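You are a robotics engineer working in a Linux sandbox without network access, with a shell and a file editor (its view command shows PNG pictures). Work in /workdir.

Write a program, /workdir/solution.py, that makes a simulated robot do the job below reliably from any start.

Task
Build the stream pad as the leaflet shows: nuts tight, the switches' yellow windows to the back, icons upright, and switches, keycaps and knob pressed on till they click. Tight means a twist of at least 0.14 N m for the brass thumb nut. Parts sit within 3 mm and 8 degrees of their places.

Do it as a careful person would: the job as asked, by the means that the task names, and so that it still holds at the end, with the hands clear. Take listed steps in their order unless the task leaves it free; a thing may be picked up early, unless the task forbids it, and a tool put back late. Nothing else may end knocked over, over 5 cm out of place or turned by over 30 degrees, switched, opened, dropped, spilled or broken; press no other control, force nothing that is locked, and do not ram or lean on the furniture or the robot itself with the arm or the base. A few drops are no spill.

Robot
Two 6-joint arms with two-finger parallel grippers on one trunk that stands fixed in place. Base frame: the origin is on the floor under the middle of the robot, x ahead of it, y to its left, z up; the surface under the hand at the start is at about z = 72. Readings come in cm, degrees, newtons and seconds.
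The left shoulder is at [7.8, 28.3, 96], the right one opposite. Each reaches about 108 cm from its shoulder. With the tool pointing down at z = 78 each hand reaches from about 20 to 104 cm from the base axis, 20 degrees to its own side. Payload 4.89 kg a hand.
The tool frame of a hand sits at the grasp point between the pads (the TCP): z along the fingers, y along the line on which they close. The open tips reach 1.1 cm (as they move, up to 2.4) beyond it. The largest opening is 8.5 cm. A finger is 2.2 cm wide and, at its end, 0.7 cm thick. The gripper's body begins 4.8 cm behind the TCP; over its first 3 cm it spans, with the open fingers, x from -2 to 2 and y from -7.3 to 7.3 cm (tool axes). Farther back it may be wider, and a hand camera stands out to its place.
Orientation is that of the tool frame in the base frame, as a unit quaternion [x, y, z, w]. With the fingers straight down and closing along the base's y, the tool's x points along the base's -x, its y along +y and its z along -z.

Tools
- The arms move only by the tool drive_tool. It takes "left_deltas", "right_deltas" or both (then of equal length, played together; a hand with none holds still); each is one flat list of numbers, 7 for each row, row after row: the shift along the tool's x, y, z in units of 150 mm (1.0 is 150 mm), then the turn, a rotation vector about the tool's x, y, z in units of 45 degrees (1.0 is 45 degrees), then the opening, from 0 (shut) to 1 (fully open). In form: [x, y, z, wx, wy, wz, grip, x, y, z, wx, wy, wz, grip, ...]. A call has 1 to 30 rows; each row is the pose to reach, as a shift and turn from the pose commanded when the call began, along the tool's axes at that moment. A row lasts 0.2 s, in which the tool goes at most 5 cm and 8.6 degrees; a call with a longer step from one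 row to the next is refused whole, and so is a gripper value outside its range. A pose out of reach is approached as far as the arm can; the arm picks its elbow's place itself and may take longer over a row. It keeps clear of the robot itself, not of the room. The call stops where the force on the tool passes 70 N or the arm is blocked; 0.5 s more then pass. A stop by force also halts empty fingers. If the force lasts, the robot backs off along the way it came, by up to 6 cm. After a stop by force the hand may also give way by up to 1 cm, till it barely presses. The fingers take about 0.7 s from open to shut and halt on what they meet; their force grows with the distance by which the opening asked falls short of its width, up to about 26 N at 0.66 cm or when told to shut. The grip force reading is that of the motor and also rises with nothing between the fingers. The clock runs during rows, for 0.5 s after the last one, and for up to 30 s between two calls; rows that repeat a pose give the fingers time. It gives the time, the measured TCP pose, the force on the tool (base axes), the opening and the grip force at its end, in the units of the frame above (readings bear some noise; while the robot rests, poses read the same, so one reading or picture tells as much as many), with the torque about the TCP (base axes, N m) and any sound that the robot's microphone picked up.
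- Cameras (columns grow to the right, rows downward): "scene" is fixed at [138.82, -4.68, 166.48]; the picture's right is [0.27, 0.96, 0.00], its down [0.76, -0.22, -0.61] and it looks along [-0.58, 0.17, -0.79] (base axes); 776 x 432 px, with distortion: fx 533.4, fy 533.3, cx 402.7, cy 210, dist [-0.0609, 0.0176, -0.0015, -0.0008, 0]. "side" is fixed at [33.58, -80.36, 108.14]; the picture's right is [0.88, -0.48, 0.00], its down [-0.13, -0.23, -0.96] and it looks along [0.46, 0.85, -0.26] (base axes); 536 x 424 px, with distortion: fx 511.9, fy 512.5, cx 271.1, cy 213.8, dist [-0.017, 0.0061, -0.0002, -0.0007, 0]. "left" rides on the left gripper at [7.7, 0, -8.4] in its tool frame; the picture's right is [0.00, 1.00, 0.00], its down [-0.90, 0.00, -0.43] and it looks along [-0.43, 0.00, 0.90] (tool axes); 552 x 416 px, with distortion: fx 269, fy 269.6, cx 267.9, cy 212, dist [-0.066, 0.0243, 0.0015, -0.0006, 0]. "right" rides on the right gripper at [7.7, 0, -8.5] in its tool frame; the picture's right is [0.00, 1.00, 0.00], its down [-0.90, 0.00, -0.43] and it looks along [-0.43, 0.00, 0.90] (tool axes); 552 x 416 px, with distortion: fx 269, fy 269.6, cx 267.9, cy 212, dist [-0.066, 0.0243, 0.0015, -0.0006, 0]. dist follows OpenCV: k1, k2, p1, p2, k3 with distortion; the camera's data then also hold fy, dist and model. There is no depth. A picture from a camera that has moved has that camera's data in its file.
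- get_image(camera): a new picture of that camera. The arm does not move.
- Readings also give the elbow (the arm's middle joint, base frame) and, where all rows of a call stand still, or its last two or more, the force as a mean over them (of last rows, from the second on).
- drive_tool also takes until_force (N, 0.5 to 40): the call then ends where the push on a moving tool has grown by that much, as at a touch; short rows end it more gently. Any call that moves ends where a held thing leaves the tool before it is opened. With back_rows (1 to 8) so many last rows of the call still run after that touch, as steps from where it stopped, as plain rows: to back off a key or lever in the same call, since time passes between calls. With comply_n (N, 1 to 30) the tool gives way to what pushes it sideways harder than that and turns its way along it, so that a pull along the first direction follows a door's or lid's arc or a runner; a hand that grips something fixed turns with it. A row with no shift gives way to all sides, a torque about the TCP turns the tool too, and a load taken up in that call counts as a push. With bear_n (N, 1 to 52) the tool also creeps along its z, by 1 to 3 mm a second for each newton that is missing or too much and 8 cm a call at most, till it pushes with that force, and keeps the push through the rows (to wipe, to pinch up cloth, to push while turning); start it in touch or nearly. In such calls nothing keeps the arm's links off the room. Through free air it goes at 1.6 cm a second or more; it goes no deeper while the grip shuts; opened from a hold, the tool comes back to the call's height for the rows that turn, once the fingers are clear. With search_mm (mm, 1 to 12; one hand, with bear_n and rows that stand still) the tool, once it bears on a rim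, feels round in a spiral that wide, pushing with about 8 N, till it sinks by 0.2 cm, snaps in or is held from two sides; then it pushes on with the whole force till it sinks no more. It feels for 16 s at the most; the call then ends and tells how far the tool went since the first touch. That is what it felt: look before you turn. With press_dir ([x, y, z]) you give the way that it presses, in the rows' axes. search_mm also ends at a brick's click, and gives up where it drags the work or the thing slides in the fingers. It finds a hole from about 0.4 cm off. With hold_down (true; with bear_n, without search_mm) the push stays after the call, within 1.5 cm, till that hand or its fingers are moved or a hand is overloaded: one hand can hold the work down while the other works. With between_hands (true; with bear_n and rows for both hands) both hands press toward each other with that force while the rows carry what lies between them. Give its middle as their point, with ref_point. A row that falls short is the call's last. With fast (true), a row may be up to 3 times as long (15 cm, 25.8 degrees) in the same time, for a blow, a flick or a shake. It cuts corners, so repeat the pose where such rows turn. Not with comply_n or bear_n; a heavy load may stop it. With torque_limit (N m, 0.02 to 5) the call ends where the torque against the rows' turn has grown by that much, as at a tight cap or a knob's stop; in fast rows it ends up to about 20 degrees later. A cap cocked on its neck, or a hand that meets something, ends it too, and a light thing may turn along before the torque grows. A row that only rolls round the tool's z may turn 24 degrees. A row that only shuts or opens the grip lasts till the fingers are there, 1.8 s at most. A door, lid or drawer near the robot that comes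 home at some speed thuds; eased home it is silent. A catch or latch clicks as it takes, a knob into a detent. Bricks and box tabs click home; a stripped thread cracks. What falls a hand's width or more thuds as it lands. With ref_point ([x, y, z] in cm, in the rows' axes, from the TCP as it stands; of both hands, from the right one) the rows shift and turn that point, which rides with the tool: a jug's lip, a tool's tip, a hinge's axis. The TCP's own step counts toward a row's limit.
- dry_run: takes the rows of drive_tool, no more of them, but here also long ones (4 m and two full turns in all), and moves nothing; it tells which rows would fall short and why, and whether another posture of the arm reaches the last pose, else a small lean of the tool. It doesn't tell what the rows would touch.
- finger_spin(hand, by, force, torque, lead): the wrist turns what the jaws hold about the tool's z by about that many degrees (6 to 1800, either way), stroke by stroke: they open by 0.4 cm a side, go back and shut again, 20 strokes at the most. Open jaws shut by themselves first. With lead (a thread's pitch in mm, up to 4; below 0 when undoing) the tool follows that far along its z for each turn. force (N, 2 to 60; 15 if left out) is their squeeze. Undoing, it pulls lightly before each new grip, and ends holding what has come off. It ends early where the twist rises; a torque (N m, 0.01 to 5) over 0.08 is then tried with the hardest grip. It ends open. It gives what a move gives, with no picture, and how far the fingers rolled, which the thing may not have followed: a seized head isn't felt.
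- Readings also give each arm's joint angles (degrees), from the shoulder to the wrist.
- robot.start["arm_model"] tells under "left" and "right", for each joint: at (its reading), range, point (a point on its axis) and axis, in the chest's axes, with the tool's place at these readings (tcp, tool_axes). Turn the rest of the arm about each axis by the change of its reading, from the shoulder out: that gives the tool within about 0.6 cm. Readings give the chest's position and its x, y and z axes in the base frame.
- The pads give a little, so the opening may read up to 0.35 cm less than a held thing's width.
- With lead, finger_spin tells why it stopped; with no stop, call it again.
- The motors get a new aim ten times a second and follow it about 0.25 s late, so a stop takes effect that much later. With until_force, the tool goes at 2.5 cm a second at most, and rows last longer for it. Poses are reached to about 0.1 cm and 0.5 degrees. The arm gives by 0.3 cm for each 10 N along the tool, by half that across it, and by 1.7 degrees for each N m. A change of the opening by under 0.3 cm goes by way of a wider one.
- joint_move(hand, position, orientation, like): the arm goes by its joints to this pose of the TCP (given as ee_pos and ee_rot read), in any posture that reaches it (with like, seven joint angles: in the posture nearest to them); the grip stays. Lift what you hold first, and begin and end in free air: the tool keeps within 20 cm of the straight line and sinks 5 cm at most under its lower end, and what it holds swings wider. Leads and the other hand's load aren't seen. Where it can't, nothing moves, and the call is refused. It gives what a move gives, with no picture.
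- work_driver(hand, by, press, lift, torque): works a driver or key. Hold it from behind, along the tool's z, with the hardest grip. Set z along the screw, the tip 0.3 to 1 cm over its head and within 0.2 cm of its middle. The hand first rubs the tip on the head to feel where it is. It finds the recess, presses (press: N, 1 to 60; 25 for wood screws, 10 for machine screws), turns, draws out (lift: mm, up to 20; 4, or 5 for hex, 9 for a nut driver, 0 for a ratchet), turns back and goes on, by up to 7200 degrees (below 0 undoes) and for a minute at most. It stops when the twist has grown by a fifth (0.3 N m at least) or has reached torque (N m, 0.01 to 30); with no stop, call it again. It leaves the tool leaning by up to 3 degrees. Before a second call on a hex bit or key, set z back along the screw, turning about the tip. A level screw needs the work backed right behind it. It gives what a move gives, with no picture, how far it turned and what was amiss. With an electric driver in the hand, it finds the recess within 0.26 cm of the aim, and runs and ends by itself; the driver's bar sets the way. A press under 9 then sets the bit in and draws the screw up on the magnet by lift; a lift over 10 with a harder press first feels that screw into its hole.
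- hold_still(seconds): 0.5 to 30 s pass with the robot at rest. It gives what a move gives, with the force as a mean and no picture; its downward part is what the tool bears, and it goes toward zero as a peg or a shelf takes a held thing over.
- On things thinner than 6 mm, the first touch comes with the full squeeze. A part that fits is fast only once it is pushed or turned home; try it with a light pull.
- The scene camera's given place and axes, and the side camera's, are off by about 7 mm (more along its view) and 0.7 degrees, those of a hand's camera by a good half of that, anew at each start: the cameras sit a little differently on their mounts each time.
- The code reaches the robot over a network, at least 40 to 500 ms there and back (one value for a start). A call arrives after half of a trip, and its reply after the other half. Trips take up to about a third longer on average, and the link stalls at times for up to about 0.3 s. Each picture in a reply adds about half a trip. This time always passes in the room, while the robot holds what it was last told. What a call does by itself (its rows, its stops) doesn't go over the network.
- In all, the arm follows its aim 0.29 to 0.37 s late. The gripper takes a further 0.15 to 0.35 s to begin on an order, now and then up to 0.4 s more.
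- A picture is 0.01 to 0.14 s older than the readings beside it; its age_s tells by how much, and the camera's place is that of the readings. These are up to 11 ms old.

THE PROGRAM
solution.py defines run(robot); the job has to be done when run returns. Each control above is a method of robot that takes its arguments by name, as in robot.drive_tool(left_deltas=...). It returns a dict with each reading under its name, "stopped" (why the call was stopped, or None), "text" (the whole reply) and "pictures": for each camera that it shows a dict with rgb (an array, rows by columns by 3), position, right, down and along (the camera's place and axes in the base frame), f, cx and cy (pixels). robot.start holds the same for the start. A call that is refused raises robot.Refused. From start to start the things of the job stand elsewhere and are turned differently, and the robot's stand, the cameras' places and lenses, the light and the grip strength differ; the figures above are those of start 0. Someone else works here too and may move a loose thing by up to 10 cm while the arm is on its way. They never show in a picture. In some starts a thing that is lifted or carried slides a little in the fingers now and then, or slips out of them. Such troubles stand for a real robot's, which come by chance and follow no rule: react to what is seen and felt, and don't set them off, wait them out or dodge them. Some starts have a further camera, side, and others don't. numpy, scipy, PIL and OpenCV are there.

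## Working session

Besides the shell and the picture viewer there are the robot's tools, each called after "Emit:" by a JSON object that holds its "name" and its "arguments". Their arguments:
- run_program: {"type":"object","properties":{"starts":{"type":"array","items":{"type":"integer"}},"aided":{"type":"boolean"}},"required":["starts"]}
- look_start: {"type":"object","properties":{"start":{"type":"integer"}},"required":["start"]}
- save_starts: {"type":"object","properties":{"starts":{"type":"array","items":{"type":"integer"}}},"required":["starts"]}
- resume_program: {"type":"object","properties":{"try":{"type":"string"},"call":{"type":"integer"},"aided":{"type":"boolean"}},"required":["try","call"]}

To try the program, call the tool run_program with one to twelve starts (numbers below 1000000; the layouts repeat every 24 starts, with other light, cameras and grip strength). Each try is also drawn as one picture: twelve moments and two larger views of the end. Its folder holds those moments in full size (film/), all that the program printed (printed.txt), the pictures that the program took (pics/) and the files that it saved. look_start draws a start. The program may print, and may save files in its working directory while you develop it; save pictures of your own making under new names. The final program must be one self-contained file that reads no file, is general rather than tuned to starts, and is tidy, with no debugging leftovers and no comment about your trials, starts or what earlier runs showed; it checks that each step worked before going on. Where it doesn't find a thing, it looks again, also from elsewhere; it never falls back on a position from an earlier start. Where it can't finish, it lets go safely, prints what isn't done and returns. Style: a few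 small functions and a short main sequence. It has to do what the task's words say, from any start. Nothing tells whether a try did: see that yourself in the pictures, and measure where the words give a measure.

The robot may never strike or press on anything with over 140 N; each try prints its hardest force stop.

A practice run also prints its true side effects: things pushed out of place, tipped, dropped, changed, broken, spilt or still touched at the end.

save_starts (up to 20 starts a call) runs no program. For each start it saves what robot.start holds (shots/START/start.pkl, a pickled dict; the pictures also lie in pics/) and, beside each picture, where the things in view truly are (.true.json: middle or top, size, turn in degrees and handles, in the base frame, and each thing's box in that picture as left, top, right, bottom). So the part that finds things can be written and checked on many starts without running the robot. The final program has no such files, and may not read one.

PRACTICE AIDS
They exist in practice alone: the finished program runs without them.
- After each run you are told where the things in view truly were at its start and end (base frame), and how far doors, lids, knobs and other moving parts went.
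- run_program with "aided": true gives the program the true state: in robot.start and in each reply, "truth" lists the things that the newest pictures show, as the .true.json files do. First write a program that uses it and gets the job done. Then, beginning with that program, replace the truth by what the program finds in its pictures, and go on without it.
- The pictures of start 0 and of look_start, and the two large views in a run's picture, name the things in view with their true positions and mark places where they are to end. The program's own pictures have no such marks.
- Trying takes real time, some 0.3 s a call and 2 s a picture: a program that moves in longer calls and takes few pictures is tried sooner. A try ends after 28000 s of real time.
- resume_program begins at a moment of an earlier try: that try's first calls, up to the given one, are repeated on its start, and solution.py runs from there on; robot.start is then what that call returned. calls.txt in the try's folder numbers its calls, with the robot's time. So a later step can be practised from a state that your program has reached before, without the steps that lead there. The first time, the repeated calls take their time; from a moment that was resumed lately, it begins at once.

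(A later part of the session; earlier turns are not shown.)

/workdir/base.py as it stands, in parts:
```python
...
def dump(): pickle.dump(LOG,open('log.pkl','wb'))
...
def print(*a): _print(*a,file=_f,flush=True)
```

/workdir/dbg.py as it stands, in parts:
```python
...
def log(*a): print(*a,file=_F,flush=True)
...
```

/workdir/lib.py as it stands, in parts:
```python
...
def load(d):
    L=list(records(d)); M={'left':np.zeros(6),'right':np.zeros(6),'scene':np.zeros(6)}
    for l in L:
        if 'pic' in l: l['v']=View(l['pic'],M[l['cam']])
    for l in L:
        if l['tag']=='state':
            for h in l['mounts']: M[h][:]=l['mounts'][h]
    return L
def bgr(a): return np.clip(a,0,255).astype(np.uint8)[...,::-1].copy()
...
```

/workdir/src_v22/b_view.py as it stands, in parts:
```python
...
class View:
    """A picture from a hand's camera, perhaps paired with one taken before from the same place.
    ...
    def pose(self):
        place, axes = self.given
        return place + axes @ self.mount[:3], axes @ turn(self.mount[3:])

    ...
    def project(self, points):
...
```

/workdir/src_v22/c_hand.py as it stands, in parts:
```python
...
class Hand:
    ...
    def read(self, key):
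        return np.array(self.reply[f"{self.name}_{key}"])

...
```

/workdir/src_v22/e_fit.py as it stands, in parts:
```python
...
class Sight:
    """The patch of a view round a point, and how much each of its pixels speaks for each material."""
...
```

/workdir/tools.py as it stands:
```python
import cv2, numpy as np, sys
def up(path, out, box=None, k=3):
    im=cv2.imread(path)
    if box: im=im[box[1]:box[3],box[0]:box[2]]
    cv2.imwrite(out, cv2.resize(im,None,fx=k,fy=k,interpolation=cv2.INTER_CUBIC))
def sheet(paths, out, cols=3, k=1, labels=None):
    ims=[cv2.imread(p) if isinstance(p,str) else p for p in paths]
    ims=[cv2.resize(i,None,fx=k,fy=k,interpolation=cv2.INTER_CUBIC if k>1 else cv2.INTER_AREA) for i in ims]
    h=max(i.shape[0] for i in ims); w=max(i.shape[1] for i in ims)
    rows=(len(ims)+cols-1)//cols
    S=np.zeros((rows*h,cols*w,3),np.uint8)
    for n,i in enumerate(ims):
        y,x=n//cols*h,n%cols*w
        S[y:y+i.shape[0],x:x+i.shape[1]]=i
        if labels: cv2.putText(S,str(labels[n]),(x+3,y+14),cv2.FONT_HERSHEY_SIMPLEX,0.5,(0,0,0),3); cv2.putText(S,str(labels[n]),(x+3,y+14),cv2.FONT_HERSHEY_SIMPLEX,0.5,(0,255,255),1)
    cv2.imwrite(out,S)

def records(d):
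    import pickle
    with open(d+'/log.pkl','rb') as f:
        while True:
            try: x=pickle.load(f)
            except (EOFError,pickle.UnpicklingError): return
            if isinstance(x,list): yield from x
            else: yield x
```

View /workdir/tmp/a.png

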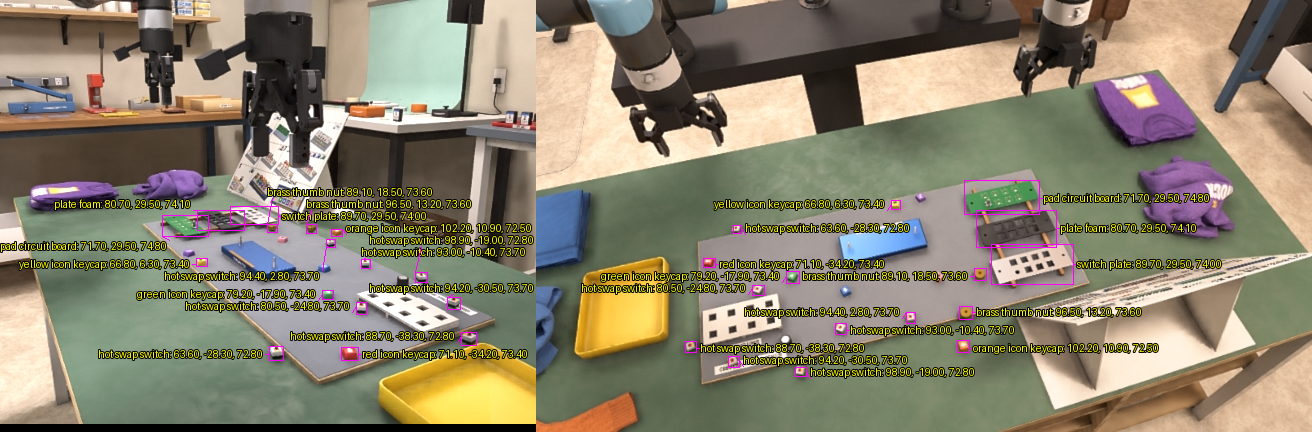

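```bash
cd /workdir; cat > t61.py <<'E'
import glob,re,numpy as np
for d in sorted(glob.glob('runs/027_*')+glob.glob('runs/030_*')):
    L=open(d+'/log.txt',errors='ignore').read().split('\n'); job=''
    for i,l in enumerate(L):
        if '=====' in l: job=l.split()[2]
        m=re.match(r'! found (\w+) \[(.*?)\] tilt (\d+)',l)
        if m and m[1] in('blue','pink','red','orange') and not L[i+1].startswith('! bring'):
            p=np.array(m[2].split(),float); prev=None
            for k in range(i+1,min(i+16,len(L))):
                mm=re.match(r'\d+ . (\w) t\d+ (\{.*\})? *\[(.*?)\] F \[(.*?)\] w ([\d.]+)',L[k])
                if L[k].startswith('!'): break
                if mm:
                    q=np.array(mm[3].split(),float); w=float(mm[5])
                    if prev is not None and w<prev[1]-.3 and prev[1]<4 and prev[0][2]-p[2]<2.9:
                        if m[1]=='blue' or w<1: print(d[5:],m[1],mm[1],'cap',p,'dz %.2f'%(prev[0][2]-p[2]),'after %.2f'%(q[2]-p[2]),'dxy',np.round(prev[0][:2]-p[:2],2),'open',prev[1],'w',w,'F',mm[4])
                        break
                    prev=q,w
E
python3 t61.py; for j in circuit foam plate; do echo $j; for d in runs/027_* runs/030_*; do awk -v j=$j '/=====/{p=($3==j)} p&&/! locate/{if($6+0>74.55||$6+0<74.35||$7+0>74.55)printf "%s ",$3}' $d/log.txt; done; echo; done;  for j in circuit foam plate; do echo hand $j; for d in runs/027_* runs/030_*; do awk -v j=$j '/=====/{p=($3==j)} p&&/! in hand/{printf "%s ",$4}' $d/log.txt; done; echo; done
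```

```text
027_start13 blue l cap [72.39 23.12 73.32] dz 2.75 after 2.65 dxy [-0.04  0.08] open 3.1 w 1.56 F -0.1  0.5 -0.3
027_start13 blue l cap [72.76 26.52 73.32] dz 2.78 after 2.89 dxy [-0.12  0.06] open 3.11 w 0.02 F -2.  -0.1  3.5
027_start13 blue l cap [73.18 26.51 73.32] dz 2.69 after 2.69 dxy [-0.07 -0.01] open 3.12 w 1.5 F -0.2  0.1  0.3
027_start14 blue l cap [85.13 22.35 73.34] dz 2.69 after 2.71 dxy [ 0.06 -0.05] open 3.12 w 1.47 F  0.3  0.1 -0.3
027_start14 blue l cap [83.21 20.48 73.34] dz 2.73 after 2.73 dxy [0.12 0.03] open 3.13 w 1.47 F -0.4  0.1  0.2
027_start14 blue l cap [84.61 20.24 73.34] dz 2.70 after 2.72 dxy [0.1  0.02] open 3.12 w 1.5 F 0.  0.2 0.2
027_start16 blue r cap [ 88.27 -17.83  73.31] dz 2.62 after 2.63 dxy [ 0.07 -0.03] open 3.18 w 1.5 F 0.3 0.3 0.3
027_start19 blue l cap [85.8   2.43 73.31] dz 2.78 after 2.90 dxy [0.01 0.1 ] open 3.07 w 0.0 F -1.   0.6  3.2
027_start19 blue l cap [85.87  2.09 73.31] dz 2.65 after 2.67 dxy [0.06 0.1 ] open 3.12 w 1.51 F 0.2 0.7 0.1
027_start22 blue r cap [68.16 -8.7  73.31] dz 2.58 after 2.58 dxy [0.05 0.13] open 3.1 w 1.61 F -0.1 -0.2 -0.3
027_start24 blue r cap [85.2  -8.07 73.33] dz 2.61 after 2.74 dxy [ 0.13 -0.01] open 3.12 w 1.54 F  0.5 -0.2  0.1
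027_start49 blue l cap [87.9  23.15 73.32] dz 2.77 after 2.75 dxy [-0.01 -0.12] open 3.14 w 1.46 F -0.3  1.4  1.8
027_start50 red r cap [76.13 -9.78 73.34] dz 2.86 after 2.92 dxy [0.12 0.09] open 2.23 w 0.01 F  0.9  0.8 -0.4
027_start50 blue l cap [58.84  5.35 72.44] dz 2.73 after 2.87 dxy [0.13 0.05] open 3.14 w 0.03 F -1.   0.5  4.3
027_start50 blue l cap [59.45  4.84 72.44] dz 2.72 after 2.72 dxy [0.1  0.01] open 3.11 w 1.49 F -0.4  0.4  0.3
030_start14 blue l cap [85.11 22.39 73.35] dz 2.80 after 2.87 dxy [0.09 0.05] open 3.13 w 0.0 F -1.5 -1.4  2.4
030_start14 blue l cap [85.35 22.3  73.35] dz 2.75 after 2.86 dxy [ 0.11 -0.09] open 3.13 w 0.0 F -0.9  0.4  2.7
030_start14 blue l cap [87.6  23.41 73.35] dz 2.81 after 2.87 dxy [ 0.12 -0.02] open 3.16 w 0.0 F -0.2  0.7  3.2
030_start14 blue l cap [87.63 23.14 73.35] dz 2.71 after 2.88 dxy [ 0.09 -0.05] open 3.07 w 0.0 F -1.5 -0.4  3.9
030_start14 blue l cap [84.66 26.51 73.35] dz 2.72 after 2.72 dxy [0.12 0.  ] open 3.13 w 1.49 F 0.7 0.  0.1
030_start50 blue l cap [58.82  5.33 72.44] dz 2.75 after 2.85 dxy [0.08 0.01] open 3.15 w 0.01 F -0.7 -0.8  2.4
030_start50 blue l cap [59.23  4.83 72.44] dz 2.75 after 2.87 dxy [ 0.13 -0.01] open 3.08 w 0.0 F -0.6  0.7  3.3
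030_start50 blue l cap [69.46 16.41 73.34] dz 2.79 after 2.88 dxy [ 0.08 -0.03] open 3.09 w 0.02 F -0.6  0.2  2.4
030_start50 blue l cap [69.82 16.13 73.34] dz 2.74 after 2.76 dxy [0.02 0.01] open 3.1 w 1.48 F 0.3 0.4 0.4
030_start55 blue r cap [ 89.72 -13.49  73.32] dz 2.63 after 2.65 dxy [-0.14 -0.05] open 3.06 w 1.53 F -0.6 -0.1  0. 
030_start57 blue l cap [87.86 10.42 73.33] dz 2.80 after 2.88 dxy [-0.05  0.08] open 3.06 w 0.0 F -2.  -0.7  2.2
030_start57 blue l cap [87.57 10.61 73.33] dz 2.74 after 2.74 dxy [0.02 0.07] open 3.1 w 1.55 F -1.3  0.2 -0.5
030_start59 blue l cap [89.52 12.03 73.34] dz 2.72 after 2.73 dxy [-0.03 -0.04] open 3.11 w 1.5 F  0.1 -0.1 -0.4
030_start60 blue l cap [80.55 11.72 73.32] dz 2.68 after 2.69 dxy [0.1  0.15] open 3.18 w 1.55 F  0.6 -0.3  1. 
circuit
0.82 0.94 0.9 0.68 0.86 0.75 0.93 0.18 0.89 0.89 0.78 0.86 0.75 0.89 0.72 0.93 0.91 0.75 0.96 0.79 0.98 0.79 0.94 0.8 0.94 0.73 0.98 0.79 0.87 0.71 0.9 0.83 0.99 0.86 0.97 0.93 0.97 0.95 0.8 0.92 0.82 0.97 0.84 0.82 0.0 0.85 0.84 0.29 0.85 0.85 0.86 0.83 0.79 0.95 0.79 0.96 0.77 0.88 0.8 0.97 0.85 0.93 0.79 0.96 0.79 
foam
0.71 0.53 0.66 0.52 0.7 0.58 0.65 0.49 0.61 0.49 0.61 0.49 0.73 0.73 0.6 0.81 0.83 0.56 0.69 0.59 0.68 0.54 0.76 0.58 0.56 0.47 0.67 0.64 0.82 0.78 0.82 0.58 0.71 0.57 0.69 0.66 0.71 0.54 0.77 0.63 0.56 0.43 0.7 0.5 0.77 0.54 0.56 0.5 0.74 0.68 0.71 0.58 0.77 0.62 
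plate
0.94 0.94 0.92 0.9 0.93 0.9 0.96 0.91 0.93 0.9 0.95 0.92 0.95 0.9 0.98 0.91 0.93 0.91 0.94 0.89 0.09 0.83 0.0 0.85 0.74 0.73 0.8 0.68 0.0 0.08 0.24 0.1 0.0 0.07 0.08 0.07 0.0 0.3 0.21 0.07 0.0 0.09 0.28 0.07 0.0 0.06 0.08 0.07 0.0 0.27 0.1 0.1 0.95 0.9 0.92 0.9 0.89 0.0 0.66 0.12 0.87 0.88 0.91 0.85 0.85 0.88 0.85 0.91 0.89 0.86 0.9 0.87 0.93 0.96 0.88 0.93 0.86 0.95 0.38 0.48 0.46 0.35 0.34 0.32 0.31 0.95 0.93 0.95 0.95 0.9 0.96 0.9 0.95 0.96 0.92 0.8 0.09 0.09 0.06 0.08 0.11 0.07 0.06 0.07 0.11 0.09 0.07 0.07 0.1 0.09 0.08 0.07 0.12 0.08 0.08 0.06 0.11 0.1 0.06 0.06 0.12 0.09 0.06 0.07 0.12 0.08 0.07 0.07 0.11 0.09 0.06 0.07 0.12 0.07 0.08 0.07 0.1 0.1 0.08 0.07 0.89 0.37 0.26 0.88 0.91 0.9 0.89 0.89 0.87 0.86 0.86 0.91 0.87 0.9 0.87 0.95 0.95 0.95 0.9 0.93 0.95 0.95 0.88 0.95 0.88 0.97 0.17 0.85 0.0 0.08 0.07 0.09 0.0 0.02 0.0 0.0 0.0 0.0 0.06 0.11 0.0 0.1 0.07 0.0 0.0 0.02 0.09 0.0 0.0 0.11 0.06 0.0 0.0 0.1 0.07 0.09 0.0 0.1 0.07 0.06 0.0 0.02 0.06 0.1 0.0 0.11 0.0 0.11 0.0 0.02 0.07 0.09 0.0 0.02 0.06 0.11 0.91 0.89 0.96 0.91 
hand circuit
0.79 0.87 0.86 0.88 0.87 0.84 0.76 0.82 0.84 0.9 0.84 0.75 0.75 0.83 0.84 0.89 0.86 0.85 0.86 0.85 0.86 0.79 0.85 0.87 
hand foam
0.75 0.72 0.77 0.75 0.73 0.75 0.76 0.8 0.8 0.72 0.79 0.61 0.71 0.81 0.79 0.75 0.82 0.7 0.67 0.75 0.66 0.72 0.8 0.78 
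hand plate
0.9 0.89 0.92 0.92 0.91 0.89 0.92 0.89 0.91 0.91 0.92 0.91 0.46 0.44 0.46 0.36 0.45 0.42 0.46 0.42 0.41 0.87 0.9 0.88 0.9 0.82 0.9 0.91 
```

```bash
cd /workdir; grep -a -v 'level.*free' runs/030_start56*/log.txt | awk '/===== orange/{p=1} p' | grep -a '!' | grep -av 'locate\|! pad\|! change' | cut -c1-190 | sed -n 1,62p; echo; grep -a -h 'SPUN\|! sits.* [1-9][0-9.]\{3,\}$\|! sits.* [5-9]\.[0-9]$\|straightened\|raised\|pop' runs/030_start{14,50,52,55,57,59,60}*/log.txt | cut -c1-150
```

```text
! ===== orange (1.2, 1.2)
! checkpoint 743
746 ! r t1562  [ 72.43 -33.63  79.06] F [ 0.6  1.6 -0.6] w 8.53 
! found orange [ 72.18 -33.01  72.42] tilt 0 yaw 142 score 3.4
! bring in right [0.35 0.   2.72] 2.2 tool y z [-0.79  0.62  0.    0.25  0.32 -0.91] end 24.0 room 0.23
750 ! r t1568  [ 71.7  -33.66  78.05] F [-0.1 -0.1 -1.2] w 2.21 
753 ! r t1572 {'until_force': 4} [ 71.61 -33.6   75.08] F [-0.2 -0.7  0.6] w 2.21 
756 ! r t1576  [ 71.6  -33.59  74.97] F [0.4 0.1 0. ] w 1.63 
760 ! r t1586 {'until_force': 2} [ 69.84 -17.53  75.89] F [ 0.1 -0.7  0. ] w 1.63 STOP
761 ! r t1587  [ 69.84 -17.52  75.89] F [ 0.  -0.2 -0.4] w 3.09 
763 ! r t1590  [ 70.74 -16.91  79.7 ] F [ 0.3 -0.2 -0.1] w 8.53 
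! found orange [ 70.7  -17.55  73.32] tilt 0 yaw 90 score 3.5
767 ! r t1596  [ 70.65 -17.59  78.85] F [ 0.1  0.  -0.1] w 3.15 
771 ! r t1601 {'until_force': 4} [ 70.57 -17.43  75.9 ] F [-0.2  0.8 -1.2] w 3.15 
773 ! r t1604  [ 70.62 -17.55  75.88] F [-0.5 -0.1 -0.4] w 1.54 
! hold -0.05 2.47 2.47
779 ! r t1613  [71.63  7.75 79.48] F [ 0.4 -0.1 -0.3] w 0.0 STOP stopped in row 1 (right hand): the held thing left the tool; the commanded pose is now the measured one
! trouble while holding
! slipped over the seat
780 ! r t1615  [71.62  7.75 79.49] F [-0.5  0.  -0.3] w 0.61 
784 ! l t1623  [69.99  5.32 83.01] F [ 0.4 -1.2  0.3] w 8.51 
! sits orange 2.98 [-0.   -0.04  0.  ] 48.1
! TROUBLE the orange doesn't sit right [71.34  7.63 83.05] 
! newcomer orange [71.58  7.76 76.38] tilt 2 score 3.2
! bring in left [0.   0.   2.72] 4.08 tool y z [ 1.  0. -0.  0. -0. -1.] end 0 room 0.68
796 ! l t1645  [71.63  7.86 82.2 ] F [0.6 0.3 0.4] w 4.04 
799 ! l t1650 {'until_force': 4} [71.65  7.88 79.18] F [ 0.3 -0.1  0.4] w 4.04 
801 ! l t1652  [71.49  7.84 79.2 ] F [-0.3 -0.1  0. ] w 0.03  heard: snap
802 ! l t1654  [71.5   7.84 79.24] F [-0.2 -0.7  1.4] w 1.0 
! TROUBLE the grip missed [71.63  7.75 82.14] 
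804 ! l t1658  [69.95  5.36 83.17] F [-0.2  0.2 -0.6] w 8.52 
! newcomer orange [71.59  7.8  76.26] tilt 2 score 3.2
! bring in left [0.   0.   2.59] 4.08 tool y z [ 1.  0. -0.  0. -0. -1.] end 0 room 0.44
810 ! l t1670  [71.55  7.84 82.04] F [-0.3  0.4  0. ] w 4.09 
812 ! l t1673 {'until_force': 4} [71.54  7.72 79.04] F [-0.1  0.2 -0.8] w 4.09 
814 ! l t1676  [71.51  7.85 78.94] F [0.9 0.2 2.9] w 2.13  heard: pop
815 ! l t1677  [71.52  7.88 81.31] F [ 0.2 -0.1  0.7] w 2.07 
819 ! l t1684  [70.83 21.53 77.19] F [0.2 0.2 3.2] w 2.07 
820 ! l t1686 {'until_force': 2} [70.82 21.48 77.2 ] F [-0.5  0.   1.9] w 2.07 STOP
821 ! l t1687  [70.82 21.49 77.2 ] F [ 0.2  0.9 -1.3] w 3.54 
823 ! l t1691  [69.98  5.49 83.05] F [-0.3 -0.5 -0.5] w 8.51 
! newcomer knob [70.52 21.05 73.88] tilt 162 score 1.3
! newcomer switch [71.61  7.82 74.71] tilt 4 score 1.0
! bring in left [-0.35  0.    2.72] 2.05 tool y z [-1.  0. -0. -0.  0. -1.] end 0 room -0.18
829 ! l t1703  [71.59  7.48 80.5 ] F [ 0.5 -0.1  1. ] w 2.03 
831 ! l t1706 {'until_force': 4} [71.64  7.5  77.68] F [1.2 1.  0. ] w 2.03 STOP
833 ! l t1709  [71.6   7.53 77.78] F [-0.1 -0.8 -0.1] w 0.0 
834 ! l t1711  [71.6   7.53 77.78] F [ 0.5 -0.7  0. ] w 1.0 
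! TROUBLE the grip missed [71.66  7.49 80.8 ] 
836 ! l t1715  [70.14  5.42 83.07] F [-0.7  0.3  0.2] w 8.52 
! newcomer knob [70.5  21.02 74.21] tilt 16 score 1.4
! newcomer switch [71.62  7.81 74.71] tilt 5 score 1.1
! bring in left [0.   0.   2.72] 2.04 tool y z [ 1.  0. -0.  0. -0. -1.] end 0 room -0.18
842 ! l t1728  [71.57  7.91 80.46] F [0.1 0.2 0.4] w 2.0 
844 ! l t1732 {'until_force': 4} [71.64  7.88 77.65] F [0.1 0.  2.1] w 2.0 
845 ! l t1733  [71.63  7.89 77.64] F [2.5 2.8 4.4] w 1.96 
846 ! l t1734  [71.5   7.83 77.51] F [-0.3  0.   2.7] w 0.0 
847 ! l t1736  [71.55  7.82 77.55] F [1.7 0.5 2.9] w 0.95  heard: pop
! TROUBLE the grip missed [71.59  7.85 80.4 ] 
849 ! l t1739  [70.01  5.21 83.13] F [0.4 0.4 0.3] w 8.52 
! newcomer knob [70.45 21.07 74.25] tilt 27 score 1.0
! newcomer switch [71.6   7.83 74.69] tilt 4 score 1.0

! SPUN red -16
! raised 0.01 ->  0.01
! sits red 2.63 [-0.03 -0.05  0.  ] 13.3
! straightened [-0.02  0.03 -0.01] 1.76 [-0.4  0.7  1.1] unlatched 1
! SPUN blue -15
! sits blue 2.85 [ 0.04 -0.    0.  ] 15.5
! straightened [ 0.05 -0.02 -0.07] 1.67 [-0.2 -0.3  0.2] unlatched 1
! SPUN orange -18
! sits orange 3.18 [0. 0. 0.] 17.1
! straightened [-0.02  0.03 -0.03] 1.69 [0.4 0.3 0.8] unlatched 1
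! sits orange 3.16 [-0.04 -0.02  0.  ] 15.4
! straightened [-0.03  0.01  0.02] 1.65 [0.3 0.4 0.7] unlatched 1
! sits orange 3.16 [-0.04 -0.02  0.  ] 14.0
! straightened [ 0.03 -0.06  0.  ] 1.73 [-0.3  0.  -0.1] unlatched 1
! SPUN blue -20
! raised 0.05 ->  0.16
! sits blue 3.08 [-0.    0.04  0.  ] 19.8
! straightened [-0.04  0.03  0.07] 1.71 [-0.6 -0.4  1.1] unlatched 1
! sits blue 3.08 [0.01 0.01 0.  ] 18.2
! straightened [-0.02 -0.06  0.04] 1.66 [-0.2 -0.8  0.9] unlatched 1
! sits blue 3.03 [-0.02 -0.01  0.  ] 14.5
! straightened [-0.02 -0.01 -0.07] 1.62 [-1.5 -0.2  1. ] unlatched 0
! sits blue 2.86 [-0.  0.  0.] 9.9
! straightened [-0.   -0.   -0.01] 1.65 [-0.6 -0.4 -0.1] unlatched 0
! sits blue 2.80 [0.01 0.02 0.  ] 10.7
! straightened [ 0.02 -0.03 -0.01] 1.67 [-0.8  0.2  0.6] unlatched 0
1151 ! r t1877  [74.58  2.2  79.06] F [-2.5 -1.2  9.1] w 1.79  heard: pop
! SPUN purple 19
! sits purple 3.05 [ 0.02 -0.02  0.  ] 19.7
! straightened [-0.03  0.04 -0.02] 1.67 [-0.7  0.8  0.1] unlatched 0
! sits purple 2.89 [-0.01  0.02  0.  ] 17.7
! straightened [-0.08 -0.    0.02] 1.53 [-2.7  0.2  0.9] unlatched 0
969 ! l t1616  [69.56  5.3  79.02] F [ 0.  -0.5 -0.8] w 2.1  heard: pop
! sits purple 3.00 [0.01 0.01 0.  ] 18.1
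! straightened [-0.01 -0.05  0.01] 1.71 [ 0.  -0.1  1. ] unlatched 1
! sits purple 3.07 [0.01 0.01 0.  ] 18.3
! straightened [0.02 0.07 0.04] 1.64 [-0.2  0.6  1.9] unlatched 1
! sits purple 3.04 [-0.01  0.01  0.  ] 18.3
! straightened [ 0.02 -0.01  0.02] 1.71 [ 1.  -0.1  1.7] unlatched 1
! SPUN purple 17
! sits purple 2.92 [ 0.03 -0.01  0.  ] 17.9
! straightened [ 0.03 -0.12 -0.01] 1.5 [ 0.1 -0.1  0.8] unlatched 1
! SPUN orange 15
! sits orange 2.93 [ 0.02 -0.02  0.  ] 14.7
! straightened [ 0.   -0.02  0.02] 1.69 [-0.7  0.2  0.9] unlatched 1
! sits orange 2.95 [-0.03 -0.02  0.  ] 14.1
! straightened [-0.05 -0.06  0.03] 1.64 [ 0.2 -0.2 -0.4] unlatched 0
! sits orange 2.79 [-0.03 -0.03  0.  ] 12.0
! straightened [-0.09  0.04  0.01] 1.61 [ 0.7 -0.5  0.9] unlatched 0
! sits orange 2.77 [-0.03 -0.02  0.  ] 12.6
! straightened [ 0.01  0.   -0.01] 1.65 [-1.2  0.5  0.9] unlatched 0
! sits orange 2.78 [-0.04 -0.02  0.  ] 12.8
! straightened [-0.01 -0.03  0.04] 1.68 [-0.8 -0.7  1.3] unlatched 0
735 ! l t1670  [77.26  2.94 81.61] F [-0.2  0.3 -0.4] w 1.5  heard: pop
! SPUN purple -11
! sits purple 2.86 [0.02 0.02 0.  ] 11.6
! straightened [-0.08 -0.08  0.06] 1.68 [-0.2  0.8 -0.5] unlatched 1
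! sits purple 2.90 [0.01 0.   0.  ] 10.8
! straightened [-0.07  0.01  0.  ] 1.66 [-0.3  0.4  1.3] unlatched 1
! sits purple 2.87 [0.01 0.   0.  ] 10.5
! straightened [-0.11  0.03  0.05] 1.67 [0.1 1.2 0.9] unlatched 1
! sits purple 2.89 [0.02 0.01 0.  ] 10.5
! straightened [-0.01 -0.03 -0.  ] 1.64 [-1.1 -0.6  0.5] unlatched 0
! sits purple 2.70 [0.01 0.02 0.  ] 9.5
! straightened [ 0.   -0.02  0.  ] 1.63 [-1.   0.   0.1] unlatched 0
965 ! l t2091  [74.76  0.25 81.51] F [-0.9 -0.5  0.6] w 1.52  heard: pop
! SPUN blue 12
! sits blue 2.76 [ 0.07 -0.    0.  ] 15.2
! straightened [-0.01 -0.04 -0.1 ] 1.61 [-0.1 -0.1 -0.6] unlatched 1
! SPUN pink 17
! sits pink 3.17 [-0.    0.02  0.  ] 16.9
! straightened [-0.09 -0.05 -0.05] 1.65 [-1.6  0.2  0.4] unlatched 0
! sits pink 3.05 [-0.    0.06  0.  ] 15.7
1229 ! l t2564  [74.71 -2.3  79.05] F [-1.7  0.3  2. ] w 1.65  heard: pop
! straightened [ 0.   -0.12  0.03] 1.65 [-1.7  0.3  2. ] unlatched 1
! sits pink 2.97 [0.02 0.05 0.  ] 15.0
! straightened [0.02 0.   0.01] 1.7 [-1.8  0.2  1.6] unlatched 1
! sits pink 3.01 [0.02 0.03 0.  ] 15.9
! straightened [ 0.   -0.04 -0.01] 1.64 [-0.2 -0.4  0.5] unlatched 1
! sits pink 3.04 [0.02 0.03 0.  ] 15.2
! straightened [-0.02 -0.09  0.06] 1.64 [-0.9  0.1  0.2] unlatched 1
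1286 ! l t2665  [75.2  -2.31 81.04] F [-0.7  0.7  0.4] w 1.61  heard: pop
! SPUN blue 17
! sits blue 2.99 [-0.02 -0.01  0.  ] 17.2
! straightened [0.02 0.01 0.04] 1.67 [-0.1  0.2  1.1] unlatched 1
! sits blue 2.96 [-0.01  0.02  0.  ] 5.4
! straightened [-0.03  0.03  0.01] 1.68 [-0.1 -0.3 -0.7] unlatched 1
! sits blue 2.99 [-0.01  0.01  0.  ] 6.5
! straightened [ 0.02 -0.   -0.03] 1.72 [-0.1  0.1  0. ] unlatched 1
! sits blue 3.01 [ 0.01 -0.01  0.  ] 8.0
! straightened [-0.01 -0.02  0.08] 1.64 [-0.3  0.7  0.2] unlatched 1
! sits blue 3.00 [ 0.05 -0.03  0.  ] 5.8
! sits blue 2.93 [ 0.01 -0.    0.  ] 6.3
! SPUN yellow 10
! sits yellow 3.26 [0.01 0.05 0.  ] 9.5
! straightened [-0.03 -0.07  0.02] 1.74 [ 0.1 -0.8  0.8] unlatched 1
! sits yellow 3.25 [-0.02  0.02  0.  ] 12.4
! straightened [-0.01 -0.    0.04] 1.7 [-0.2  0.1  0.7] unlatched 1
! sits yellow 3.15 [-0.04  0.02  0.  ] 6.6
! straightened [-0.02  0.07 -0.03] 1.61 [ 1.8 -0.5  0.4] unlatched 1
! SPUN orange -14
! sits orange 3.16 [-0.05 -0.04  0.  ] 14.5
! straightened [ 0.04  0.05 -0.01] 1.63 [ 0.3 -0.2  0.1] unlatched 1
! SPUN red -11
! sits red 2.92 [ 0.   -0.03  0.  ] 11.6
! straightened [-0.04 -0.03 -0.09] 1.64 [0.3 0.5 0.8] unlatched 1
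! SPUN blue 18
! sits blue 3.16 [ 0.01 -0.02  0.  ] 17.5
! straightened [-0.03  0.03 -0.04] 1.63 [ 0.2 -0.3  1. ] unlatched 1
! sits blue 3.21 [-0.01  0.01  0.  ] 13.5
! straightened [-0.   -0.03  0.03] 1.52 [ 0.4 -0.9  0.4] unlatched 1
```

```bash
cd /workdir; grep -a -v 'level.*free' runs/030_start60*/log.txt | awk '/===== knob/{p=1} p' | grep -a '^!\|w [012]\.' | grep -a '!' | grep -av 'locate\|! pad\|! change\|until_force.: 4' | cut -c1-170 | sed -n 1,75p
```

```text
! ===== knob (1.2, -3.6)
! checkpoint 862
! examined switch [ 89.71 -38.63  73.55] 0.7 -> None
! examined switch [ 89.66 -27.14  73.55] 0.7 -> None
! found knob [ 47.44 -22.09  72.8 ] tilt 0 yaw -128 score 4.2
922 ! r t1605  [ 47.45 -21.99  75.5 ] F [-0.5 -0.2 -0.8] w 1.84 
! DROPPED knob [-2.99 -3.03  0.  ]
! Z dropped unlatched 0 []
! trouble while holding
! TROUBLE deliberate drop [ 55.86 -50.8   97.81] 
! newcomer knob [66.55 -6.25 73.95] tilt 10 score 2.6
! bring in left [-0.35  0.    2.09] 3.57 tool y z [ 0.  1. -0. -0.  0. -1.] end 0 room 0.46
942 ! l t1636  [66.21 -6.17 76.11] F [-0.2 -0.3  0.7] w 1.83 
946 ! l t1644 {'until_force': 2} [ 64.49 -18.21  76.13] F [-0.1  0.2  0.3] w 1.83 STOP
! newcomer knob [ 64.72 -18.2   73.94] tilt 15 score 3.4
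! newcomer switch [ 84.16 -47.12  73.16] tilt 0 score 0.0
! newcomer switch [ 86.32 -34.88  73.16] tilt 0 score 0.0
! newcomer switch [ 92.08 -25.4   74.26] tilt 0 score 0.0
! found knob [ 64.66 -18.66  73.81] tilt 119 yaw 41 score 1.6
! bring in left [0.   0.   2.34] 2.91 tool y z [-0.77  0.64  0.    0.34  0.41 -0.85] end -58.0 room 0.37
988 ! l t1704  [ 64.   -19.61  78.7 ] F [-1.7 -0.2 -0.4] w 2.92 
! TROUBLE it has been moved [ 63.87 -19.6   77.56] 
! newcomer knob [ 64.7  -18.2   73.95] tilt 20 score 3.3
! newcomer switch [ 71.08 -50.36  75.36] tilt 0 score 0.0
! newcomer switch [ 84.16 -47.12  73.16] tilt 0 score 0.0
! newcomer switch [ 86.32 -34.88  73.16] tilt 0 score 0.0
! newcomer switch [ 92.08 -25.4   74.26] tilt 0 score 0.0
! found knob [ 64.75 -18.64  73.82] tilt 84 yaw -47 score 1.5
! bring in left [-0.7   0.    2.34] 2.91 tool y z [ 0.72 -0.69  0.   -0.28 -0.29 -0.91] end -58.0 room 0.23
1031 ! l t1770  [ 66.03 -17.26  78.75] F [-0.7  0.2 -0.4] w 2.89 
1037 ! l t1778  [ 65.86 -17.43  75.67] F [-0.8 -0.3  0.4] w 1.64 
1041 ! l t1786 {'until_force': 2} [ 63.5  -19.55  75.59] F [ 0.5 -1.4  0. ] w 1.64 STOP
! found knob [ 64.64 -18.71  73.81] tilt 84 yaw 154 score 1.6
! bring in left [-0.7   0.    2.34] 2.91 tool y z [ 0.72 -0.7  -0.   -0.28 -0.29 -0.91] end -58.0 room 0.22
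1052 ! l t1807  [ 65.5  -17.41  78.55] F [ 0.5  0.5 -0.2] w 2.95 
1059 ! l t1817  [ 65.75 -17.44  75.7 ] F [-0.1  0.1  0.5] w 1.64 
1063 ! l t1825 {'until_force': 2} [ 63.57 -19.6   75.62] F [0.5 0.2 1.4] w 1.64 STOP
! found knob [ 64.63 -18.81  73.77] tilt 106 yaw -57 score 1.6
! bring in left [0.   0.   2.34] 2.91 tool y z [-0.68  0.74 -0.    0.39  0.36 -0.85] end -58.0 room 0.32
1074 ! l t1848  [ 63.59 -19.97  79.07] F [0.3 0.4 0.1] w 2.94 
1079 ! l t1856  [ 63.84 -19.61  75.77] F [ 0.1  0.1 -0.3] w 1.64 
1083 ! l t1864 {'until_force': 2} [ 65.92 -23.16  75.13] F [0.2 0.1 0.7] w 1.64 STOP
! found knob [ 64.56 -24.84  73.91] tilt 120 yaw 133 score 1.2
! bring in right [0.   0.   2.09] 2.91 tool y z [-0.75  0.67 -0.    0.35  0.4  -0.85] end -58.0 room 0.26
1092 ! r t1881  [ 63.71 -25.53  78.59] F [1.2 0.3 0.4] w 2.94 
! TROUBLE it has been moved [ 63.91 -25.6   77.52] 
! newcomer switch [ 84.16 -47.12  73.16] tilt 0 score 0.0
! newcomer switch [ 86.32 -34.88  73.16] tilt 0 score 0.0
! newcomer switch [ 92.08 -25.4   74.26] tilt 0 score 0.0
! found knob [ 64.72 -24.76  73.78] tilt 89 yaw -47 score 2.0
! bring in left [-0.35  0.    2.59] 2.91 tool y z [ 0.65 -0.76  0.   -0.4  -0.35 -0.85] end -57.40792027716512 room 0.36
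1136 ! l t1950  [ 65.74 -23.41  79.21] F [-0.4 -0.7 -0.6] w 2.95 
1140 ! l t1956  [ 66.09 -23.57  75.87] F [ 0.1 -0.1  0.7] w 1.66 
1144 ! l t1967 {'until_force': 2} [ 66.23 -23.05  75.79] F [ 0.6 -0.3 -0.2] w 1.66 STOP
! found knob [ 64.89 -24.46  73.73] tilt 86 yaw 135 score 1.6
! bring in left [0.   0.   2.59] 2.91 tool y z [ 0.73 -0.68 -0.   -0.36 -0.39 -0.85] end -53.79194371448632 room 0.50
1155 ! l t1986  [ 65.31 -23.65  78.41] F [-0.1 -0.3 -0.5] w 2.92 
1160 ! l t1993  [ 65.92 -23.37  76.02] F [-1.   0.1 -0.1] w 1.64 
1164 ! l t2004 {'until_force': 2} [ 66.14 -23.04  75.38] F [ 0.5 -0.8  0.8] w 1.64 STOP
! found knob [ 64.77 -24.57  73.77] tilt 86 yaw 152 score 1.7
! bring in left [0.   0.   2.59] 2.91 tool y z [ 0.7  -0.72 -0.   -0.38 -0.37 -0.85] end -54.4312825105265 room 0.54
1175 ! l t2026  [ 66.19 -23.27  79.03] F [ 0.4 -0.6  0.3] w 2.92 
1180 ! l t2033  [ 65.91 -23.6   76.14] F [-0.1  0.6  0.2] w 1.64 
1184 ! l t2045 {'until_force': 2} [ 66.19 -22.93  75.54] F [ 0.5 -0.9  0.6] w 1.64 STOP
! found knob [ 64.78 -24.42  73.68] tilt 87 yaw -41 score 1.6
! bring in right [0.   0.   2.59] 2.91 tool y z [ 0.7  -0.72 -0.   -0.38 -0.37 -0.85] end -55.13745333970918 room 0.45
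1193 ! r t2063  [ 65.8  -23.46  78.86] F [-0.5  0.   0.4] w 2.93 
1199 ! r t2070  [ 65.74 -23.32  75.8 ] F [-0.2 -0.5  0. ] w 1.62 
1203 ! r t2081 {'until_force': 2} [ 66.68 -24.45  75.31] F [ 0.3 -0.4  0. ] w 1.62 STOP
! found knob [ 64.81 -24.61  73.51] tilt 168 yaw -129 score 1.7
! bring in right [0.   0.   2.59] 2.91 tool y z [-0.53  0.85  0.    0.45  0.28 -0.85] end -58.0 room 0.28
1210 ! r t2092  [ 63.61 -25.38  78.65] F [-0.7  0.4 -1.1] w 2.89 
1215 ! r t2099  [ 63.63 -25.23  75.63] F [0.  0.2 0.6] w 1.65 
1219 ! r t2107 {'until_force': 2} [ 66.89 -24.5   75.88] F [-0.1  1.4 -0.1] w 1.65 STOP
! found knob [ 64.92 -24.74  73.53] tilt 170 yaw -31 score 1.7
```

```bash
cd /workdir; grep -a -v 'level.*free' runs/030_start14*/log.txt | awk '/===== blue/{p=1} /===== pink/{p=0} p' | grep -a '^!' | grep -av 'locate\|! pad\|! change\|until_force.: 4' | cut -c1-150 | sed -n 1,50p
```

```text
! ===== blue (-1.2, 1.2)
! checkpoint 807
! found blue [85.11 22.39 73.35] tilt 0 yaw -115 score 3.0
! TROUBLE the grip missed [84.98 22.42 79.16] 
! newcomer switch [ 76.15 -28.6   73.17] tilt 0 score 0.0
! found blue [85.35 22.3  73.35] tilt 0 yaw -115 score 3.1
! TROUBLE the grip missed [85.33 22.32 79.09] 
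! newcomer switch [86.92 22.04 73.58] tilt 0 score 0.0
! newcomer switch [ 76.15 -28.6   73.17] tilt 0 score 0.0
! found blue [85.72 22.13 73.35] tilt 0 yaw -116 score 3.1
! bring in left [0.   0.   2.34] 2.8 tool y z [-0.44 -0.9   0.    0.12 -0.06 -0.99] end -8.0 room 0.30
! found blue [87.6  23.41 73.35] tilt 0 yaw 89 score 3.1
! TROUBLE the grip missed [87.53 23.24 78.93] 
! newcomer blue [87.24 22.92 73.86] tilt 6 score 2.1
! newcomer switch [ 76.15 -28.6   73.17] tilt 0 score 0.0
! found blue [87.63 23.14 73.35] tilt 0 yaw 89 score 3.2
! TROUBLE the grip missed [87.63 23.28 78.98] 
! newcomer blue [87.36 22.71 73.72] tilt 15 score 1.9
! newcomer switch [ 76.15 -28.6   73.17] tilt 0 score 0.0
! found blue [87.65 22.93 73.35] tilt 0 yaw 89 score 3.1
! bring in left [-0.35  0.    2.34] 2.8 tool y z [-1.    0.02  0.   -0.   -0.14 -0.99] end -8.0 room 0.35
! found blue [87.43 23.52 73.35] tilt 0 yaw 0 score 3.2
! bring in left [-0.35  0.    2.34] 2.2 tool y z [-1.   -0.    0.    0.   -0.14 -0.99] end -8.0 room 0.31
! found blue [87.55 23.52 73.35] tilt 0 yaw -91 score 3.2
! bring in left [-0.35  0.    2.34] 2.8 tool y z [ 0.01  1.    0.   -0.14  0.   -0.99] end -8.0 room 0.35
! found blue [87.61 23.39 73.35] tilt 0 yaw -91 score 3.1
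! bring in left [-0.35  0.    2.34] 2.8 tool y z [ 0.02  1.    0.   -0.14  0.   -0.99] end -8.0 room 0.35
! found blue [87.35 23.4  73.35] tilt 0 yaw -90 score 3.1
! bring in left [0.   0.   2.59] 2.8 tool y z [-0.    1.    0.    0.28  0.   -0.96] end 16.0 room 0.39
! found blue [87.68 23.67 73.35] tilt 0 yaw -88 score 3.2
! bring in left [-0.7   0.    2.34] 2.8 tool y z [-0.03  1.    0.   -0.14 -0.   -0.99] end -8.0 room 0.40
! TROUBLE the blue won't stand upright [87.23 23.51 78.7 ] 
! newcomer blue [87.27 23.22 73.86] tilt 13 score 1.7
! newcomer switch [ 76.15 -28.6   73.17] tilt 0 score 0.0
! found blue [87.6  23.47 73.35] tilt 0 yaw -90 score 3.2
! bring in left [0.   0.   2.34] 2.8 tool y z [ 0.01  1.    0.    0.    0.   -1.  ] end 0.0 room 0.45
! found blue [87.51 23.37 73.35] tilt 0 yaw -91 score 3.2
! bring in left [0.   0.   2.09] 2.8 tool y z [ 0.02  1.    0.    0.    0.   -1.  ] end 0.0 room 0.20
! found blue [87.53 23.32 73.35] tilt 0 yaw -90 score 3.2
! bring in left [0.35 0.   2.09] 2.8 tool y z [-0.  1.  0.  0.  0. -1.] end 0.0 room 0.20
! found blue [87.28 23.43 73.35] tilt 0 yaw -90 score 3.3
! bring in left [0.35 0.   2.34] 2.8 tool y z [-0.    1.    0.   -0.14 -0.   -0.99] end -8.0 room 0.25
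! found blue [87.61 23.6  73.35] tilt 0 yaw -91 score 3.2
! bring in left [0.   0.   2.09] 2.8 tool y z [ 0.02  1.    0.    0.    0.   -1.  ] end 0.0 room 0.20
! found blue [87.51 23.31 73.35] tilt 0 yaw -90 score 3.2
! bring in left [0.   0.   2.34] 2.8 tool y z [ 0.01  1.    0.    0.    0.   -1.  ] end 0.0 room 0.45
! TROUBLE the blue won't stand upright [87.07 23.36 78.61] 
! newcomer blue [87.16 23.49 73.45] tilt 3 score 2.6
! newcomer switch [ 76.15 -28.6   73.17] tilt 0 score 0.0
! found blue [87.22 23.54 73.35] tilt 0 yaw -90 score 3.2
```

```bash
cd /workdir; grep -a 'pic\|found knob' runs/030_start60*/log.txt | awk '$1>975 && $1<1160 || /found/' | cut -c1-40 | tr '\n' ';' | cut -c1-1500; cat > t62.py <<'E'
from lib import *
d=sys.argv[1]; p=np.array(eval(sys.argv[2])); a,b=int(sys.argv[3]),int(sys.argv[4])
ims=[];lab=[]
for l in load(d):
    if 'pic' in l and a<=l['n']<=b:
        v=l['v']; u=v.project(p); r=np.linalg.norm(v.pose[0]-p)
        if r<21 and 30<u[0]<520 and 30<u[1]<260:
            s=Sight(v,p); ims.append(cv2.resize(bgr(s.colours*130),None,fx=1.6,fy=1.6)); lab.append(str(l['n']))
sheet(ims[:21],'tmp/a.png',7,1,lab)
E
OMP_NUM_THREADS=1 python3 t62.py runs/030_start60 "(64.7,-18.6,73.8)" 940 1080
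```

```text
! found knob [ 47.44 -22.09  72.8 ] tilt;976 pic left;978 pic left;980 pic left;983 pic right;985 pic right;! found knob [ 64.66 -18.66  73.81] tilt;991 pic left;993 pic left;995 pic left;997 pic left;1000 pic right;1002 pic right;1004 pic right;1006 pic right;1008 pic right;1010 pic right;1012 pic right;1015 pic left;1017 pic left;1019 pic left;1021 pic left;1023 pic left;1026 pic right;1028 pic right;! found knob [ 64.75 -18.64  73.82] tilt;1047 pic right;1049 pic right;! found knob [ 64.64 -18.71  73.81] tilt;1069 pic right;1071 pic right;! found knob [ 64.63 -18.81  73.77] tilt;1089 pic right;1091 pic right;! found knob [ 64.56 -24.84  73.91] tilt;1094 pic right;1098 pic left;1100 pic left;1102 pic left;1105 pic right;1107 pic right;1109 pic right;1111 pic right;1113 pic right;1115 pic right;1117 pic right;1120 pic left;1122 pic left;1124 pic left;1126 pic left;1128 pic left;1131 pic right;1133 pic right;! found knob [ 64.72 -24.76  73.78] tilt;1150 pic right;1152 pic right;! found knob [ 64.89 -24.46  73.73] tilt;! found knob [ 64.77 -24.57  73.77] tilt;! found knob [ 64.78 -24.42  73.68] tilt;! found knob [ 64.81 -24.61  73.51] tilt;! found knob [ 64.92 -24.74  73.53] tilt;! found knob [ 65.2  -24.66  73.66] tilt;! found knob [ 65.72 -25.15  73.86] tilt;! found knob [ 67.11 -24.79  74.09] tilt;! found knob [ 67.17 -24.62  73.48] tilt;! found knob [ 65.04 -24.77  73.71] tilt;! found knob [ 64.69 -27.75  73.47] tilt;! found knob [ 64.75 -27.57  73.57] tilt;! found knob [ 
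```

View /workdir/tmp/a.png

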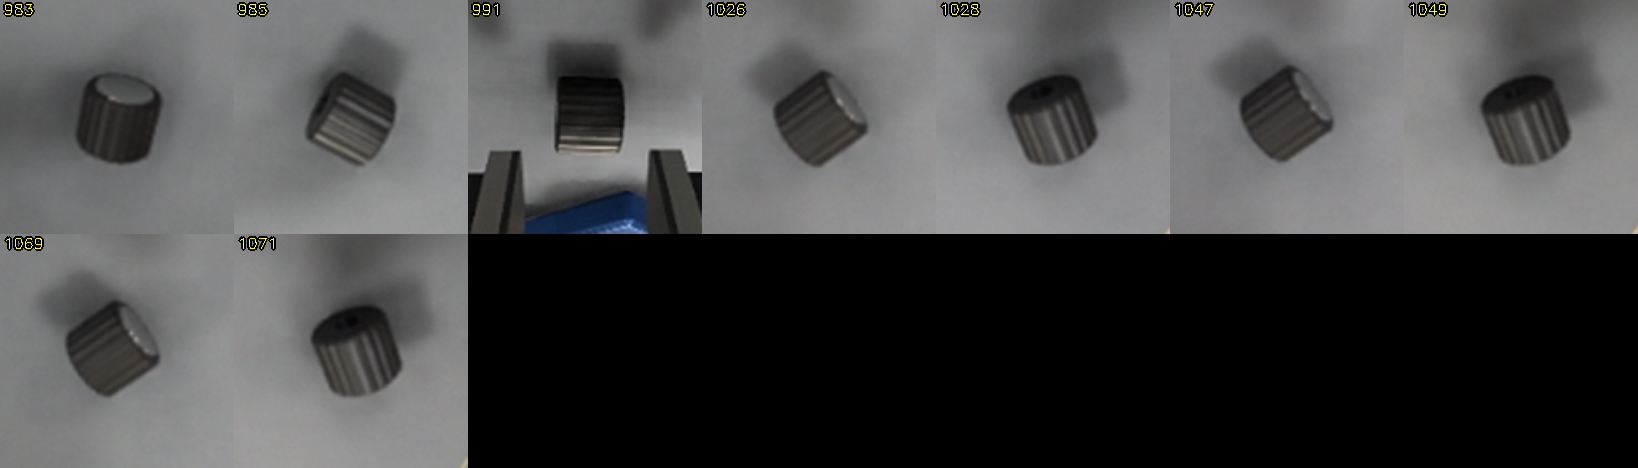

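```bash
cd /workdir; cat > t63.py <<'E'
from lib import *
import re,os
# collect the two views before each 'found knob'
if not os.path.exists('tmp/knob.pkl'):
    out=[]
    for d in sorted(glob.glob('runs/030_*')+glob.glob('runs/027_*')+glob.glob('runs/02[2-6]_*')):
        T=open(d+'/log.txt',errors='ignore').read().split('\n'); want=[]; pics=[]
        for l in T:
            m=re.match(r'(\d+) pic',l)
            if m: pics.append(int(m[1]))
            m=re.match(r'! found knob \[(.*?)\] tilt (\d+)',l)
            if m: want.append((pics[-2:],np.array(m[1].split(),float),int(m[2])))
        if not want: continue
        L={l['n']:l for l in load(d) if 'pic' in l}
        for ns,p,t in want:
            if all(n in L for n in ns): out.append((d[5:],ns,p,t,[(L[n]['pic'],L[n]['v'].mount.copy()) for n in ns]))
    pickle.dump(out,open('tmp/knob.pkl','wb'))
D=pickle.load(open('tmp/knob.pkl','rb'))
ims=[];lab=[]
for k,(d,ns,p,t,V) in enumerate(D):
    ims.append(np.hstack([bgr(Sight(View(*v),p).colours*130)[25:-25,25:-25] for v in V])); lab.append('%d %s t%d'%(k,d[-2:],t))
sheet(ims,'tmp/a.png',8,1,lab)
E
OMP_NUM_THREADS=1 python3 t63.py
```

```text
(no output)
```

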